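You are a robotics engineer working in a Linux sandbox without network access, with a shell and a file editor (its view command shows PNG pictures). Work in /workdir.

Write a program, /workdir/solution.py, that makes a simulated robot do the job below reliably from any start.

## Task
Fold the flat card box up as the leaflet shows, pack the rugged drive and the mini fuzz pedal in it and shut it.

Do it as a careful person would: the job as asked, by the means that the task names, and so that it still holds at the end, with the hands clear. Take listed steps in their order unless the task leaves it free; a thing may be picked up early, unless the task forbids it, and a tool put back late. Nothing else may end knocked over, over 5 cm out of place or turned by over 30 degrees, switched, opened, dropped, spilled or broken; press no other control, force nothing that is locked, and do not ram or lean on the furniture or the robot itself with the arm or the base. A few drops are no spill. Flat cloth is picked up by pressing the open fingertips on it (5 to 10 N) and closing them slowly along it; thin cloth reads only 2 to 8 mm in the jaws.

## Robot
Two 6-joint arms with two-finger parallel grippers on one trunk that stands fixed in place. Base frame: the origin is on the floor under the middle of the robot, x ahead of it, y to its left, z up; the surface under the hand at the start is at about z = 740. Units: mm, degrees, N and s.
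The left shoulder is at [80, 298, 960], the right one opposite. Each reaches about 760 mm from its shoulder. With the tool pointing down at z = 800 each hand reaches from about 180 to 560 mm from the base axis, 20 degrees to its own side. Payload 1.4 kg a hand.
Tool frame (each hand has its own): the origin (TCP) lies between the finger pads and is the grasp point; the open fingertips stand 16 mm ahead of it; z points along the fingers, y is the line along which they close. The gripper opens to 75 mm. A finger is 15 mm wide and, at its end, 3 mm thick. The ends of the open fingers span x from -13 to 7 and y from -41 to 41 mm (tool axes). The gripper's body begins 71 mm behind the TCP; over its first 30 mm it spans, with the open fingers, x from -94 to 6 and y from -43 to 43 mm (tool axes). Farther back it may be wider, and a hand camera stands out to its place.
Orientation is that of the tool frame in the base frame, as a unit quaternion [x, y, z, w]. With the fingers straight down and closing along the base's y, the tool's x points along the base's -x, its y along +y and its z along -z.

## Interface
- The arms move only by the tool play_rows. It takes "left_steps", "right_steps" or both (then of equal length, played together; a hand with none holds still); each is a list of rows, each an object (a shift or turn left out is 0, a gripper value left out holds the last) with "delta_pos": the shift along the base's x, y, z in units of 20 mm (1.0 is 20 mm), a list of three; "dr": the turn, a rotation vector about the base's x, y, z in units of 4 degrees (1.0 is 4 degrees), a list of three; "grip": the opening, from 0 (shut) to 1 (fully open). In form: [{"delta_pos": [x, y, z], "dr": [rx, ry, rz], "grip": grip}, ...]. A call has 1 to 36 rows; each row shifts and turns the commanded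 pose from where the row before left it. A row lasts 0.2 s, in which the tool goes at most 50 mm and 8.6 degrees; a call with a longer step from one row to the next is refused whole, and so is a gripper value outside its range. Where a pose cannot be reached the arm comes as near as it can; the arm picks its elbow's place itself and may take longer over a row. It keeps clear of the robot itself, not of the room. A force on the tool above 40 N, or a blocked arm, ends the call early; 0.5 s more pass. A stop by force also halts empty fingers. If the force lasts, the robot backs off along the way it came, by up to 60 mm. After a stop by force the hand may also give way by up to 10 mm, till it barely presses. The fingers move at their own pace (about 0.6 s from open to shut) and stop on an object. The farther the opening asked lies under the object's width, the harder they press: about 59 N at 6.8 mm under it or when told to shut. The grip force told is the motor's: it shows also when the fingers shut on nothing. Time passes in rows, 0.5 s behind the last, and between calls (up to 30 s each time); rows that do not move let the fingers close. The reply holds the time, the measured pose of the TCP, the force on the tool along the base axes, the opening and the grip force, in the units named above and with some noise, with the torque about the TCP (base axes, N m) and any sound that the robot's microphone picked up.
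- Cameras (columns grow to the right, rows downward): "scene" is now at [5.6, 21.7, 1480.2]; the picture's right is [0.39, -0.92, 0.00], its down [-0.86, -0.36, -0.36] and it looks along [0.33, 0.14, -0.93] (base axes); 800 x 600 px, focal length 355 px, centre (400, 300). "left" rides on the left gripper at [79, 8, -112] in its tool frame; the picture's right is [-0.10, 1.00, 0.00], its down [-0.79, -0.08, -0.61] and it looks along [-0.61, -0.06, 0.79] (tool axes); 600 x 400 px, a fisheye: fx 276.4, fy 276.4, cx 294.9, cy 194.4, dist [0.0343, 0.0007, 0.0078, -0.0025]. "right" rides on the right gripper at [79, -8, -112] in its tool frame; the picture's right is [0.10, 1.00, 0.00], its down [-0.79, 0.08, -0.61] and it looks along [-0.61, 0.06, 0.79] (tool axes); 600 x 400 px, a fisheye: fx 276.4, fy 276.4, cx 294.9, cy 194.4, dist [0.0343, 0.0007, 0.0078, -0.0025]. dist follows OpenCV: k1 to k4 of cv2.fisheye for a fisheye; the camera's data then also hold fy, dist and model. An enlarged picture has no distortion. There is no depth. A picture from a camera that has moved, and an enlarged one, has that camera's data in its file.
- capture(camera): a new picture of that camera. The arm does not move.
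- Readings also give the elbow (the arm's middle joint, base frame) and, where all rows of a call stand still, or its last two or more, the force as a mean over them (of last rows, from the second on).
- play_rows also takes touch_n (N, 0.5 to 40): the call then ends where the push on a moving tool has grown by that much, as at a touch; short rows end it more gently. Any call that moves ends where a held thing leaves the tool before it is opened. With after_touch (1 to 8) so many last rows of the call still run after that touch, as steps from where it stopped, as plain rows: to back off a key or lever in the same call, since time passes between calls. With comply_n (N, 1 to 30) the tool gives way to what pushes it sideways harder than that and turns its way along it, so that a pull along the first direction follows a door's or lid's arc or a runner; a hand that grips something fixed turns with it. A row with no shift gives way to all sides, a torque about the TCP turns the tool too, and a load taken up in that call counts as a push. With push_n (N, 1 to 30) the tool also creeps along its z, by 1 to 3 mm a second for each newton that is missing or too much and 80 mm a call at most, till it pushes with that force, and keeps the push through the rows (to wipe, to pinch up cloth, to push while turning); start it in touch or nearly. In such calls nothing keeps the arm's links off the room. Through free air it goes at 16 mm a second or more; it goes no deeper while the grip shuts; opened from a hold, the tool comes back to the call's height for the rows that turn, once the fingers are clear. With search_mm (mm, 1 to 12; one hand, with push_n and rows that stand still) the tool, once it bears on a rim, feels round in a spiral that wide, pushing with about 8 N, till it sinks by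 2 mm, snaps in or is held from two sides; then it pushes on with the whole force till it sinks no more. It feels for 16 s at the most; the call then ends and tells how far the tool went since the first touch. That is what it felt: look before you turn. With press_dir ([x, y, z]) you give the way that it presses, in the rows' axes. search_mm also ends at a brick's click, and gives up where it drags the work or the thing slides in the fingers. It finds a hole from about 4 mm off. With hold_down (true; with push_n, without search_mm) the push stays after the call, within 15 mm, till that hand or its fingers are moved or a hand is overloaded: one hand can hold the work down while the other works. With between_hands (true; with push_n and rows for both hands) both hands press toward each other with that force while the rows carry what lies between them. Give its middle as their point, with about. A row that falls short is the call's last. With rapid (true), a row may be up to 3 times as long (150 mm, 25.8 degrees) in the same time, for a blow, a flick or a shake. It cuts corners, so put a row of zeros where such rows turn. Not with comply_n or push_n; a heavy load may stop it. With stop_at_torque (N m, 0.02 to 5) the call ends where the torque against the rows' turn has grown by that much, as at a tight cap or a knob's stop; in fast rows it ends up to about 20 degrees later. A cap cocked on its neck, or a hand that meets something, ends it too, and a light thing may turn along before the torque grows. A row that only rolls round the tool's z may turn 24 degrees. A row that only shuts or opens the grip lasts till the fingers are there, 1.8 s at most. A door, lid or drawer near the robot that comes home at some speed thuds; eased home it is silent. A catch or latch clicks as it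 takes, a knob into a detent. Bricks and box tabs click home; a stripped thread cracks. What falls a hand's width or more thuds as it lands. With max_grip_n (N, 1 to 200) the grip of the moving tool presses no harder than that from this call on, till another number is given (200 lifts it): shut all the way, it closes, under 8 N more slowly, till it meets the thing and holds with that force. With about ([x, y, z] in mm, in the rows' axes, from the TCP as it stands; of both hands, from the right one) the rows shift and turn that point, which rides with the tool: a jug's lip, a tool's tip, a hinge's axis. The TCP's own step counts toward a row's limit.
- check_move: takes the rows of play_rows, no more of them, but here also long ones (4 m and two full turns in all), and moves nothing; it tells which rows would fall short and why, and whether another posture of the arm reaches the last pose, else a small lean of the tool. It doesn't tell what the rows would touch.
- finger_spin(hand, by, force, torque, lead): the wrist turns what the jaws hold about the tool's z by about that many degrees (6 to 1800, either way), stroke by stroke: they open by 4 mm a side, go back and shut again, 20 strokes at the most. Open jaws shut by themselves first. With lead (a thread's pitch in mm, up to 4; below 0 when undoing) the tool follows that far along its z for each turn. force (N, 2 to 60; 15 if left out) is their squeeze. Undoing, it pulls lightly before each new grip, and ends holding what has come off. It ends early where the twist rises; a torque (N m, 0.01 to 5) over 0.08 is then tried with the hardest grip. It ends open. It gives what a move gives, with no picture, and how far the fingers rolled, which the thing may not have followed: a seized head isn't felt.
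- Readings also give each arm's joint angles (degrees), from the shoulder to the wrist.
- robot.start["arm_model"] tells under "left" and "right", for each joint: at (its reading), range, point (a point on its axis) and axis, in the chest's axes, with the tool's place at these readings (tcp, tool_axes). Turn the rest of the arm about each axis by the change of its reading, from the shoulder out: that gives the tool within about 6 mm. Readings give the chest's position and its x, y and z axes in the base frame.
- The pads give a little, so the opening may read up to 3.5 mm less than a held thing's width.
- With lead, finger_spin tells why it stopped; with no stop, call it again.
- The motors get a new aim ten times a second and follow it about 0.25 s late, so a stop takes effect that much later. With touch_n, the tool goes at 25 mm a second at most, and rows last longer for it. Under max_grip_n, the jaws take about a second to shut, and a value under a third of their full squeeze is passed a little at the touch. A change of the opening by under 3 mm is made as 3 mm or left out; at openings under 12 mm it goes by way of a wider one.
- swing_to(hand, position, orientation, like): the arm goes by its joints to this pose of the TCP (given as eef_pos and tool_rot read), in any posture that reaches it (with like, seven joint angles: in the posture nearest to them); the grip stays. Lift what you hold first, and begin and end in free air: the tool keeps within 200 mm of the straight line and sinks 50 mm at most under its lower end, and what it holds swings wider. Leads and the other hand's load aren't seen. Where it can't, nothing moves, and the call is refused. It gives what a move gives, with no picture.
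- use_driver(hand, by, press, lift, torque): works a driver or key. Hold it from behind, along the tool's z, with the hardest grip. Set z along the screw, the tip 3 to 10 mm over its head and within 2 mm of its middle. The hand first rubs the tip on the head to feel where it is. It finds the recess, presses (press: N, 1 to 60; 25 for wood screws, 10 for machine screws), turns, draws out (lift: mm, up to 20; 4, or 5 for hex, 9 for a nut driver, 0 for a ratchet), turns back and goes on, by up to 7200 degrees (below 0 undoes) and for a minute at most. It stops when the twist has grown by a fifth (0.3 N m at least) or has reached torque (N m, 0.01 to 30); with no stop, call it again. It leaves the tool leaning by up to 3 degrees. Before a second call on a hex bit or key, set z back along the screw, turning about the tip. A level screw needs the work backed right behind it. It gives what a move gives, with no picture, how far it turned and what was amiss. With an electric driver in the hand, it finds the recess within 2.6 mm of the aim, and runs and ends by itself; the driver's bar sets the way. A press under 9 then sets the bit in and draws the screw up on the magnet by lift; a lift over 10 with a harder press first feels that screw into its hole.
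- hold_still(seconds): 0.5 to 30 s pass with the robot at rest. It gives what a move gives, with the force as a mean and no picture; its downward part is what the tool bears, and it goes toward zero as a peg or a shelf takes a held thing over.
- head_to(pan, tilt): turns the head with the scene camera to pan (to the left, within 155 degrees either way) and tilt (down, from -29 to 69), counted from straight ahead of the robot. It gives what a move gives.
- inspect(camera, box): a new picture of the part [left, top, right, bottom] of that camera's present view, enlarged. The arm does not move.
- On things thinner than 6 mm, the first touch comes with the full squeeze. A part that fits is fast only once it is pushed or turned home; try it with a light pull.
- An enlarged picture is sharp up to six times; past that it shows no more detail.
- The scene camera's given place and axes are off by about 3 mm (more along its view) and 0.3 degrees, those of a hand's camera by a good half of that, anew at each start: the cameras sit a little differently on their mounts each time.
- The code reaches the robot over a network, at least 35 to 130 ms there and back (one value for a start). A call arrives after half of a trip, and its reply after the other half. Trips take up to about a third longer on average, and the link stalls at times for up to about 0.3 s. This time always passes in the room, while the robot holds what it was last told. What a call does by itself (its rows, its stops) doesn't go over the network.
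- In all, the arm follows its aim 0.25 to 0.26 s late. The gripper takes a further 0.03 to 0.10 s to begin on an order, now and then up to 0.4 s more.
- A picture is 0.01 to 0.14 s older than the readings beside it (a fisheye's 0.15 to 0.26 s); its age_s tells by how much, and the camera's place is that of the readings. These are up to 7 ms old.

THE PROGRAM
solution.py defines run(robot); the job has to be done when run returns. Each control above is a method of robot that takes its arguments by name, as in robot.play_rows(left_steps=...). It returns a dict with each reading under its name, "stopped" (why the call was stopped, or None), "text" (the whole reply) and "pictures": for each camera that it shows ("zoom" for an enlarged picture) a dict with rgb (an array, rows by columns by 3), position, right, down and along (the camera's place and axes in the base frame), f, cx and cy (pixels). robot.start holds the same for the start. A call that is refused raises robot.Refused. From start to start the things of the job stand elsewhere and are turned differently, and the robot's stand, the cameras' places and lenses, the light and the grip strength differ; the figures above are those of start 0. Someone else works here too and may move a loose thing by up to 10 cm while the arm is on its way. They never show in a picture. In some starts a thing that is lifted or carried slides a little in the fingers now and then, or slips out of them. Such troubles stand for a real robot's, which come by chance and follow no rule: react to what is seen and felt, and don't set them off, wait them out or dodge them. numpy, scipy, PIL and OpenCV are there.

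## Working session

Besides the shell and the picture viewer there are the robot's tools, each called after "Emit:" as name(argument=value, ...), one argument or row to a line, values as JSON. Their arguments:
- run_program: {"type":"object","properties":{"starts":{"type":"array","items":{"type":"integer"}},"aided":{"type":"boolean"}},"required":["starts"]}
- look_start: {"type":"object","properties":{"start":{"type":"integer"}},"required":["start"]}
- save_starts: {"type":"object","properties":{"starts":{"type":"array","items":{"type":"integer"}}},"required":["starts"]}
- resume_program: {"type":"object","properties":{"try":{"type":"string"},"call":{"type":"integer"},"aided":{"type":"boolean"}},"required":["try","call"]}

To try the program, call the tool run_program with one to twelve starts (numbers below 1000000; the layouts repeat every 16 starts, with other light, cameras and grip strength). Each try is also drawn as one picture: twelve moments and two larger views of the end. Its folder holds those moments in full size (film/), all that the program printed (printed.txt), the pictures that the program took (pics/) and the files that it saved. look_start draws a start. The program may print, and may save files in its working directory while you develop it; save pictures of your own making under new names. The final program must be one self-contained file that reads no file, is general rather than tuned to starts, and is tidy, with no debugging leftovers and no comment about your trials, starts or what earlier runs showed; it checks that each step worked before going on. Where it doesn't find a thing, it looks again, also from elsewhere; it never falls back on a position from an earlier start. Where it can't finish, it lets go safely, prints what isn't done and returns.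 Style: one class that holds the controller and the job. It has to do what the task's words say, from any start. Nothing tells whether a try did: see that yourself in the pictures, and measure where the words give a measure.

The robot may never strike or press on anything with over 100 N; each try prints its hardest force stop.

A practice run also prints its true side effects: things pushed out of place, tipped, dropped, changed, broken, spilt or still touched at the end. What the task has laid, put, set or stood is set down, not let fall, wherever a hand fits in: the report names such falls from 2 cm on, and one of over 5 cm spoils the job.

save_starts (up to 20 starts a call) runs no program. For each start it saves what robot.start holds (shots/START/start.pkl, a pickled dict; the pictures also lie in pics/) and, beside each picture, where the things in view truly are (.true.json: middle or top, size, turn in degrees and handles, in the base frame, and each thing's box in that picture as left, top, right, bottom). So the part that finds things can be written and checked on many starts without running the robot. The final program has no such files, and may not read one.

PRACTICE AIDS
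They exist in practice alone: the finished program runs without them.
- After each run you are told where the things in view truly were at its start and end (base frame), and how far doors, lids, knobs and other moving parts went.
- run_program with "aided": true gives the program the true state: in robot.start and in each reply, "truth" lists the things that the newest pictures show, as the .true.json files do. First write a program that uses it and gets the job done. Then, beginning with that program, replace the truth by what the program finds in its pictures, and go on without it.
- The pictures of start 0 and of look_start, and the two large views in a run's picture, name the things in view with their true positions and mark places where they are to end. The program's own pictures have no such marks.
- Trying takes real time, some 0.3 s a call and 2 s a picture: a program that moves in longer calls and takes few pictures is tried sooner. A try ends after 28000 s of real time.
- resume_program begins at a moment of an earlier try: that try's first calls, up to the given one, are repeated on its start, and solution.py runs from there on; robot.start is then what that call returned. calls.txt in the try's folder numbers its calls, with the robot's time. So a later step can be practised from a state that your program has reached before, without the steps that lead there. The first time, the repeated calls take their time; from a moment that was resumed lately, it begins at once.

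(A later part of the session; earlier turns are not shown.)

```bash
cd /workdir && ls dev && wc -l dev/*.py && cat dev/d_job.py
```

```text
a_math.py
b_card.py
box0.py
c_ctrl.py
c_see.py
c_take.py
cal4.pkl
chk2.pkl
chk3.pkl
d_job.py
data.py
dry.py
dryall.py
e1.py
e10.py
e11.py
e12.py
e13.py
e14.py
e2.py
e3.py
e4.py
e5.py
e6.py
e7.py
e8.py
e9.py
e_run.py
ed.py
lib0.py
logs.sh
mk.py
mont.py
old_job1.txt
show.sh
t1.py
t10.py
t11.py
t2.py
t3.py
t4.py
t5.py
t6.py
t7.py
t8.py
t9.py
v1.py
v2.py
z_dev.py
   166 dev/a_math.py
   122 dev/b_card.py
    18 dev/box0.py
   281 dev/c_ctrl.py
   272 dev/c_see.py
   137 dev/c_take.py
   345 dev/d_job.py
    16 dev/data.py
    11 dev/dry.py
    12 dev/dryall.py
     2 dev/e1.py
     8 dev/e10.py
    16 dev/e11.py
    13 dev/e12.py
     4 dev/e13.py
     8 dev/e14.py
     3 dev/e2.py
    28 dev/e3.py
    25 dev/e4.py
    16 dev/e5.py
    26 dev/e6.py
    24 dev/e7.py
    16 dev/e8.py
    16 dev/e9.py
   140 dev/e_run.py
    11 dev/ed.py
    95 dev/lib0.py
    35 dev/mk.py
    11 dev/mont.py
    29 dev/t1.py
    32 dev/t10.py
    29 dev/t11.py
    22 dev/t2.py
    11 dev/t3.py
    52 dev/t4.py
    34 dev/t5.py
    13 dev/t6.py
    16 dev/t7.py
    13 dev/t8.py
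     8 dev/t9.py
    16 dev/v1.py
    20 dev/v2.py
   110 dev/z_dev.py
  2282 total

    # ---- the tray

    def drag_blank(self):
        """Press on the flat blank with both hands and slide it to the bench."""
        def track(point):
            return [placed(pose, point) for pose in self.blank_way()]
        tracks = {hand: track([35, SIGN[hand] * 108, CARD]) for hand in HANDS}
        axes = {hand: self.leaning(hand, tracks[hand], 5) for hand in HANDS}
        self.travel(**{hand: dict(at=tracks[hand][0] + 50 * UP, axes=axes[hand], gap=0) for hand in HANDS})
        self.move(50, 25, True, **{hand: dict(at=tracks[hand][0] + 6 * UP, axes=axes[hand]) for hand in HANDS})
        self.move(30, **{hand: dict(at=tracks[hand][0], axes=axes[hand], push=-8 * UP) for hand in HANDS})
        goals = {hand: track(self.in_box(self.tip(hand)[0]))[-1] for hand in HANDS}
        self.move(30, **{hand: [dict(at=at, push=3.5 * (at - last) / (np.linalg.norm(at - last) + 1) - 8 * UP)
                                for last, at in zip(points, points[1:])] for hand, points in tracks.items()})
        for _ in range(8):
            lacks = {hand: (goals[hand] - self.tip(hand)[0]) * [1, 1, 0] for hand in HANDS}
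            if max(map(np.linalg.norm, lacks.values())) < 3:
                break
            self.move(**{hand: dict(push=self.push[hand] + lack / max(np.linalg.norm(lack) / 1.5, 6), seconds=0.4)
                         for hand, lack in lacks.items()})
        self.move(30, **{hand: [dict(push=-4 * UP), dict(at=tracks[hand][-1] + 40 * UP, push=0 * UP)] for hand in HANDS})

    def hold_floor(self, hand, x, y, tilt=35, spin=0, toward=90):
        """Press the box to the table."""
        axes = lean(tilt, -toward * SIGN[hand], -spin * SIGN[hand])
        self.travel(**{hand: self.spot((x, y, 85), axes)})
        self.move(80, 25, True, **{hand: self.spot((x, y, 12), axes)})
        self.move(30, **{hand: self.spot((x, y, 5), axes, push=-20 * UP)})

    def pry(self, hand, edge, inward, spin, roll, grip=12, span=65):
        """Bend a flat panel a little off the table: one finger presses beyond its crease, the other pad lifts its edge.

        inward is the heading from the point on the edge toward the crease, spin the tool's heading."""
        across = rz(inward)
        finger = 1 if (lean(0, 0, spin)[:, 1] @ across[:, 0]) > 0 else -1

        def spot(z, tilt, gap, press=0):
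            return self.spot([*edge, z] + span * across[:, 0], turn(-tilt * across[:, 1]) @ lean(slant, spin, spin), gap,
                             finger, -press * UP)
        for slant in range(0, 41, 4):
            point = spot(CARD, -roll, span)
            if self.reaches(hand, point['at'], point['axes'], 7):
                break
        tilt, level = 4, 2.1
        self.travel(**{hand: spot(75, tilt, span + 9)})
        self.move(60, 25, True, **{hand: spot(25, tilt, span + 9)})
        self.go(hand, **spot(12, tilt, span + 9), speed=30, within=2)
        for _ in range(6):
            self.move(20, 5, **{hand: [spot(CARD, tilt, span + 9, 19), dict(seconds=0.4)]})
            lack = level - np.degrees(self.tip(hand)[1][:, 2] @ rz(self.box[2]) @ across[:, 0]) / cosd(slant)
            if abs(lack) < 0.5:
                break
            tilt += np.clip(1.5 * lack, -2, 2)
        self.move(**{hand: [dict(spot(CARD, tilt, span, 19), gap=span - 9), dict(seconds=0.8)]})
        self.move(20, 10, options=dict(max_grip_n=grip), **{hand: [
            dict(spot(CARD, tilt - 4, span, 19), gap=span - 13), dict(spot(CARD, tilt - 7, span, 19), gap=span - 34),
            dict(spot(CARD, -roll, span - 8, 19), gap=span - 34), dict(seconds=2)]})
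        held = self.width(hand) > span - 29
        self.move(40, options=dict(max_grip_n=200), **{hand: [spot(CARD, -roll, 75, 12), spot(25, -roll, 75), spot(75, 0, 75)]})
        return held

    def fold_side(self, hand, most=150):
        s = SIGN[hand]

        def spot(y, z, gap=30, push=(0, 0)):
            return self.spot((0, s * y, z), lean(38, -90 * s), gap, s, (0, s * push[0], push[1]))

        def arc(angle):
            along, normal = np.array([cosd(angle), sind(angle)]), np.array([-sind(angle), cosd(angle)])
            slope = max(angle, 52)
            at = [91.4, 1.5] + 43.6 * along - 1.5 * normal - 11 * np.array([cosd(slope), sind(slope)])
            return spot(*at, 30, np.interp(angle, [15, 50, 135, 150], [4, 5, 6.5, 12]) * normal - along)
        self.hold_floor(OTHER[hand], 0, -20 * s)
        self.travel(**{hand: spot(146, 75)})
        self.move(60, 30, True, **{hand: [spot(146, 20), spot(142, 8)]})
        self.move(15, **{hand: [spot(141, 1, push=(0, -2)), spot(128, 2, push=(-3, -1.5)), spot(126, 4, push=(-3, 1))]})
        self.follow(hand, [arc(angle) for angle in (20, 35, 50, 65, 80, 95, 108, 121, 133, 142, most)])
        self.call('hold_still', seconds=5)
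        self.move(30, **{hand: [arc(135), dict(arc(115), push=0.5 * arc(115)['push']), dict(arc(90), push=0 * UP), spot(115, 50), spot(115, 85)]})

    def nudge_side(self, hand):
        """Push a side that has sagged upright again."""
        s = SIGN[hand]

        def spot(y, z, force=0):
            return self.spot((0, s * y, z), lean(15, -90 * s), push=(0, -s * force, 0))
        self.hold_floor(OTHER[hand], -8, -22 * s, 33, 15)
        self.travel(**{hand: spot(125, 80)})
        self.move(60, 25, True, **{hand: spot(125, 30)})
        self.move(20, **{hand: [spot(96, 30, 3), dict(seconds=2), spot(115, 30)]})

    def fold_ear(self, hand, end):
        """Sweep an ear (end -1 at the front, 1 at the back) round till it nearly lies against its side."""
        s = SIGN[hand]
        side = rx(-3 * s)

        def arc(angle, back=0, up=0, force=0.0):
            tilt = np.interp(angle, [70, 130], [18, -8])
            axes = side @ (lean(tilt, -45 * s, 52 * s) if end < 0 else rx(-s * tilt) @ lean(8, 0))
            along = side @ [end * cosd(angle), -s * sind(angle), 0]
            normal = side @ [-end * sind(angle), -s * cosd(angle), 0]
            height = np.interp(angle, [60, 110], [14, 22])
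            at = ([end * 63.1, s * 91.4, 1.5 + up] + height * side[:, 2] + 38 * along
                  - (1.5 + back + finger_reach(axes, normal, 42 - height)) * normal)
            return self.spot(at, axes, push=force * normal)
        self.travel(**{hand: arc(-18, 10, 65)})
        self.move(60, 25, True, **{hand: arc(-18, 10)})
        self.move(25, **{hand: [arc(angle, force=0.8) for angle in np.linspace(-15, 160 + 5 * end, 13)]})
        self.call('hold_still', seconds=4)
        self.move(40, **{hand: [arc(150), arc(150, 0, 30), arc(150, 0, 65)]})

    def inner_wall(self, angles, run=44.3):
        """A point on the inner wall's outer face, run mm from its crease, and the directions along and into it."""
        ways = np.array([[-cosd(angle), 0, sind(angle)] for angle in np.cumsum(angles)])
        normal = np.cross([0, 1, 0], ways[2])
        return [-66.6, 50, 1.5] + [43.2, 6.6, run] @ ways - 1.5 * normal, ways[2], normal

    def raise_front(self):
        def lift(front, depth, force=1.0, off=0):
            edge = self.inner_wall((front, min(front / 2, 6) * force, min(front / 2, 5) * force))[0]
            inward = [-66.6, 50, 1.5] - edge
            inward /= np.linalg.norm(inward)
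            way = np.cross(inward, [0, 1, 0])
            tilt = np.interp(front, [0, 50, 90], [8, 20, 14])
            at = edge - depth * ry(-tilt)[:, 2] - [off, 0, 0]
            push = np.interp(front, [0, 10, 30], [-1.5, 3.3, 2.8]) * way + np.interp(front, [12, 55], [5.5, 0]) * inward
            return self.spot(at, ry(-tilt) @ rx(-np.interp(front, [25, 60], [0, 20])) @ lean(0, 0, -90),
                             np.interp(front, [30, 70], [70, 42]), -1, force * push, way=way)

        def crease(top, push):
            at, along, normal = self.inner_wall((90, top, 6), 15)
            return self.spot(at, ry(-12) @ rx(-20) @ lean(0, 0, -90), 42, -1, (push[0], 0, push[1]), way=normal)
        self.hold_floor('right', 15, -30, 30, 55)
        self.travel(left=lift(0, -75, 0, -2))
        self.move(50, 25, True, left=[lift(0, -35, 0, 6), lift(0, -6, 0, 6)])
        self.move(15, left=[dict(lift(0, 0, 0, 5), push=-2 * UP), dict(lift(0, 1), seconds=1)])
        for a in ((12,16),(20,17),(32,18),(46,21),(60,25),(75,29),(88,30)):
            self.follow('left',[lift(*a)],most=2)
        for a in ((12,(6,-2)),(25,(7,-5)),(40,(6.5,-8)),(55,(5,-11)),(70,(3,-14)),(82,(1.5,-16)),(90,(1,-17))):
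            self.move(15,left=[crease(*a),dict(seconds=.6)])
        self.move(30, left=[dict(seconds=3), crease(70, (2, -6)), crease(50, (0, 0))])
        at, axes = self.tip('left')
        self.move(50, left=[dict(at=at + rz(self.box[2]) @ [-35, 0, 5]), dict(at=at + rz(self.box[2]) @ [-35, 0, 50])])

    def lock_front(self):
        hand='left'

        def roll_over(angles, tilt, push, off=0, up=0):
            edge, along, normal = self.inner_wall(angles, 32)
            at = edge - off * normal + [-np.interp(sum(angles), [90, 130, 200], [6, 3, 0]), 0, up]
            gap = min(52, at[0] + 68) if sum(angles) > 190 else np.interp(angles[0], [60, 85], [0, 52])
            return self.spot(at, ry(-tilt) @ rx(-22) @ lean(0, 0, -90), gap, 1, (push[0], 0, push[1]))

        def rock(tilt):
            return self.spot((-63.5 + tilt / 4, 50, 14), ry(tilt) @ rx(-22) @ lean(0, 0, -90), push=-5 * UP)
        self.clicks = 0
        self.hold_floor('right', 15, -30, 30, 55)
        self.travel(**{hand: roll_over((50, 48, 2), 15, (0, 0), 10, 40)})
        self.move(50, 25, True, **{hand: roll_over((50, 48, 2), 15, (0, 0), 10)})
        for a in (((62,55,3),15,(1.5,-1)),((78,66,6),15,(2,-3.5)),((90,80,10),12,(2,-7)),((90,86,25),10,(0.5,-10)),((90,86,40),5,(0,-11))):
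            self.move(20,**{hand:[roll_over(*a),dict(seconds=.6)]})
        for a in (((90,86,55),3,(0,-10)),((90,86,70),0,(0,-7)),((90,86,85),0,(0,-6))):
            self.move(10,**{hand:[roll_over(*a),dict(seconds=.6)]})
        self.move(10,**{hand:[dict(roll_over((90,90,90),0,(0,-8)),gap=5),dict(seconds=1)]})
        for tilt in (6, 12, 16):
            if self.clicks < 2:
                self.move(10, 8, options=dict(max_grip_n=15), left=[rock(tilt), dict(seconds=0.8)])
        self.move(10, 8, options=dict(max_grip_n=200), left=[rock(0), dict(seconds=0.4)])
        self.move(30, left=[dict(push=0 * UP), dict(gap=40)])

    def wall_grip(self, angle=0, up=0, gap=0, force=0):
        """The left hand's waypoint on the front wall of the tray, which is tipped back by angle."""
        crease = np.array([66.6, 0, 1.5])
        return self.spot(crease + ry(angle) @ ([-63.3, 30, 14 + up] - crease), ry(angle) @ lean(28, -90, -90), gap,
                         push=-force * UP)

    def take_tray(self):
        """Slide the tray onto the bench by its front wall, and keep hold of it."""
        self.travel(left=self.wall_grip(0, 65, 30))
        self.go('left', **self.wall_grip(0, 40, 30), within=3)
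        self.go('left', **self.wall_grip(0, 0, 30), within=2)
        self.move(left=[self.wall_grip(), dict(seconds=0.6)])
        self.check_grip('left', 6, 12, 'the front wall')
        self.box = self.bench.copy()
        self.go('left', **self.wall_grip(0, 1), speed=30, spin=15, within=2)

    def release_tray(self):
        self.move(25, 15, left=[self.wall_grip(force=1), self.wall_grip(gap=30), dict(seconds=0.4)])

    def bend_back(self):
        """Tip the tray back, so that the table bends the back wall."""
        self.take_tray()
        self.move(25, 15, left=[self.wall_grip(angle, force=3.5) for angle in (8, 18, 28, 38)] + [dict(seconds=2)])
        self.snap('tipped',(80,0,20),400)
        self.move(25, 15, left=[self.wall_grip(angle, force=2) for angle in (28, 18, 8)])
        self.release_tray()

    # ---- the lid

    def wing_grip(self, hand, back, lid, wing=0, gap=0, out=0, push=(0, 0, 0)):
        """The waypoint at which a hand has the upper corner of its wing between the jaws."""
        s = SIGN[hand]
        at, axes = folded(hand + ' wing', {'back': back, 'lid': lid, hand + ' wing': wing}, (194, s * 109, 1.5))
        axes = axes @ ry(90) @ lean(36, -90 * s, -90 * s)
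        return self.spot(at - out * axes[:, 2], axes, gap, push=push)

    def raise_lid(self):
        def lift(back, force=2.2, out=0, up=0):
            at, lid = folded('lid', dict(back=back, lid=min(back / 3, 8)), (185, 122.6, 0))
            axes = lean(np.interp(back, [4, 22, 35], [45, 62, 68]), -70 - back / 6, -np.interp(back, [0, 90], [12, 96]))
            return self.spot(at + np.interp(back, [22, 45], [17, 32]) * axes[:, 2] + [0, out, up], axes, 40, 1,
                             force * lid[:, 2] - [0, 0.5 * force * cosd(back), 0], way=lid[:, 2])
        self.hold_floor('right', -12, -30, 35, 45, 45)
        self.travel(left=lift(4, 0, 24, 75))
        self.move(60, 25, True, left=lift(4, 0, 24, 6))
        self.move(25, left=[lift(4, -1.5, 22), lift(4, -1, -6)])
        for b in (12,22,35,50,65,80,90):
            self.follow('left',[lift(b)],most=1.5,within=6,speed=35)
        self.move(20, left=[self.wing_grip('left', 90, 6, 0, 12, push=(-1.5, 0, 0)), dict(seconds=0.4), dict(gap=0), dict(seconds=0.6)])
        self.check_grip('left', 1, 4.5, 'the left wing')
        self.move(left=dict(push=np.array([-1.5, 0, -3])))
        self.rise('right')
        self.travel(right=[self.spot((-10, -130, 180), lean(35, 90, 70), 50), self.wing_grip('right', 90, 4, 0, 50, 70)])
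        self.go('right', **self.wing_grip('right', 90, 4, 0, 50), within=2)
        self.move(right=[self.wing_grip('right', 90, 4), dict(seconds=0.6)])
        self.check_grip('right', 1, 4.5, 'the right wing')

    def check_grip(self, hand, least, most, what):
        if not least < self.width(hand) < most:
            raise RuntimeError(f'no grip on {what}')

    def flap_grip(self, back, lid, flap, gap=0, out=0):
        """The right hand's waypoint on the flap; where the lid leans far back, the hand leans a little ahead of it."""
        at, axes = folded('flap', dict(back=back, lid=lid, flap=flap), (248, -35, 1.5))
        axes = axes @ ry(90 - max(0, 160 - 1.7 * (back + lid) - flap)) @ lean(38, 90, 90)
        return self.spot(at - out * axes[:, 2], axes, gap)

    def take_flap(self, *angles):
        self.travel(right=self.flap_grip(*angles, 60, 55))
        self.go('right', **self.flap_grip(*angles, 60), within=2)
        self.move(right=[self.flap_grip(*angles), dict(seconds=0.6)])
        self.check_grip('right', 1, 4.5, 'the flap')

    def fold_flap(self):
        def both(*steps):
            self.move(40, 20, left=[dict(self.wing_clamp('left', 170, 0, 0, 0, *step[:2]), push=-2 * UP) for step in steps],
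                      right=[self.flap_grip(*step) for step in steps])
        self.take_flap(90, 6, 0)
        both((88, 3, 25), (85, 0, 50), (82, 0, 75), (80, 0, 95))
        self.call('hold_still', seconds=2)
        both((84, 0, 75), (88, 0, 55))
        self.move(50, right=[self.flap_grip(88, 0, 55, 24), self.flap_grip(88, 0, 55, 24, 40)])

    def crease_flap(self):
        """With the lid leaning back, turn the flap so far that it springs back to a little under square."""
        start = np.array([self.folds[name] for name in ('back', 'lid', 'flap')])
        self.take_tray()
        self.move(left=self.wall_grip(force=5))
        self.take_flap(*start)
        self.snap('taken',(50,0,60),380)
        self.move(40, 20, right=[self.flap_grip(*angles) for angles in np.linspace(start, (42, 0, 135), 8)[1:]])
        self.call('hold_still', seconds=4)
        self.snap('twisted',(50,0,60),380)
        self.check_grip('right', 1, 4.5, 'the flap')
        self.move(40, 25, right=[self.flap_grip(46, 3, *step) for step in ((115,), (95,), (76,), (76, 30), (76, 30, 45))])
        self.folds['flap'] = 74
        self.release_tray()

    def wing_clamp(self, hand, wing, gap, force=0.0, out=0, back=90, lid=4):
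        """The waypoint at which the near fingertip bears on the wing, the far finger being behind the lid."""
        s = SIGN[hand]
        at, _ = folded(hand + ' wing', {'back': back, 'lid': lid, hand + ' wing': wing}, (182, s * 111, 0))
        axes = ry(90 - back - lid) @ lean(55, -88 * s, -88 * s)
        return self.spot(at + [0, s * (out + 3), 0], axes, gap, -s, (0, -s * force, 0))

    def fold_wing(self, hand):
        s, other = SIGN[hand], OTHER[hand]

        def brace(force):
            return dict(push=rz(self.box[2]) @ [-1.5, s * force, -3])
        self.move(40, 20, **{hand: [self.wing_grip(hand, 90, 4, w) for w in range(15, 136, 15)] + [dict(seconds=3)], other: brace(0)})
        self.move(50, 25, **{hand: [self.wing_grip(hand, 90, 4, *step) for step in ((115,), (95,), (70,), (70, 24), (70, 24, 45))]})
        self.move(80, 35, True, **{hand: [self.wing_grip(hand, 90, 4, 20, 40, 60), self.wing_clamp(hand, 68, 42, out=35)]})
        self.go(hand, **self.wing_clamp(hand, 68, 42, out=12), speed=30, within=2)
        for step in ((70, 42, 0.5), (90, 40, 3), (110, 32, 4), (130, 24, 4), (150, 16, 3), (170, 0, 1)):
            self.move(15, **{hand: [self.wing_clamp(hand, *step), dict(seconds=0.4)], other: brace(step[2])})

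    def release_wing(self, hand, back=90, lid=4):
        self.move(30, **{hand: [self.wing_clamp(hand, *step, back, lid)
                                for step in ((170, 0, 0, 0), (150, 30, 0, 0), (110, 50, 0, 0), (90, 50, 0, 30))]})

    def fold_lid_parts(self):
        self.raise_lid()
        self.fold_wing('right')
        self.fold_wing('left')
        self.release_wing('right')
        self.travel(right=self.spot((50, -130, 230), lean(30, 90, 85), 42))
        self.fold_flap()
        self.park('right')
        self.release_wing('left', 88, 0)
        self.park('left')

    def pull_lid(self, back, lid):
        """Hook the lid's top with the far finger and bring it over the tray."""
        def hook(back, lid, force=0.0, behind=0, up=0):
            slant = max(0, 105 - back - lid)
            at, axes = folded('lid', dict(back=back, lid=lid), (232.6 - 22 * cosd(slant), 12, -22 * sind(slant)))
            return self.spot(at + [behind, 0, up], lean(33, -62, -85), 75, 1, force * np.minimum(axes[:, 2], [1, 0, 0]))
        self.travel(left=hook(back, lid, 0, 25, 75))
        self.move(60, 25, True, left=hook(back, lid, 0, 25))
        for step in ((back + 10, lid, 0.4), (85, 6, 0.6), (90, 20, 0.8), (90, 35, 0.9), (90, 48, 1), (90, 62, 1)):
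            self.move(40, left=hook(*step))

    def back_stop(self):
        """Plant the right fingers on the table behind the box, so that it cannot slide away."""
        def spot(x, y, z, force=0):
            return self.spot((x, y, z), lean(40, 86, 50), push=-force * UP)
        self.travel(right=spot(110, -90, 100))
        self.move(80, 25, True, right=[spot(110, 10, 40), spot(106, 24, 8)])
        self.go('right', **spot(95, 24, 6), speed=20, within=2)
        self.move(20, right=spot(95, 26, 2, 10))

    def tuck_flap(self, rest=73):
        def press(lid, pitch, force, gap=34, back=87):
            return self.spot(folded('lid', dict(back=back, lid=lid), (211, 4, 0))[0], ry(-pitch) @ lean(43, -90, -90), gap, 1, -force * UP)

        def cage(lid, flap, force):
            folds = dict(back=86, lid=lid, flap=flap)
            near, far = folded('flap', folds, (255, 4, 0))[0], folded('lid', folds, (211, 4, 0))[0]
            way = folded('lid', folds, (109.6, 4, 12))[0] - near
            return self.spot(near, ry(-atand(*(far - near)[::-2])) @ lean(43, -90, -90), np.linalg.norm(far - near), -1,
                             force * way / np.linalg.norm(way) - 0.3 * UP)
        self.move(15, left=[press(62, rest / 2 - 38, 0.8, gap, 90) for gap in (75, 40)])
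        for step in ((64, rest, 0.3), (62, rest + 5, 2), (62, 90, 3), (64, 100, 3.5), (68, 104, 3.7), (76, 104, 3.7), (84, 100, 3.2), (86, 95, 1.5)):
            self.move(15, left=[cage(*step), dict(seconds=0.4)])
        for step in ((86, 22, 1.5), (88, 10, 3), (93, 0, 6)):
            self.move(15, left=[press(*step), dict(seconds=1)])

    def shut_lid(self):
        self.pull_lid(self.folds['back'], self.folds['lid'])
        self.back_stop()
        self.tuck_flap()
        self.rise('left')
        self.move(40, right=[dict(push=0 * UP), dict(at=self.on_box(115, 38, 20)), dict(at=self.on_box(115, -100, 90))])
```

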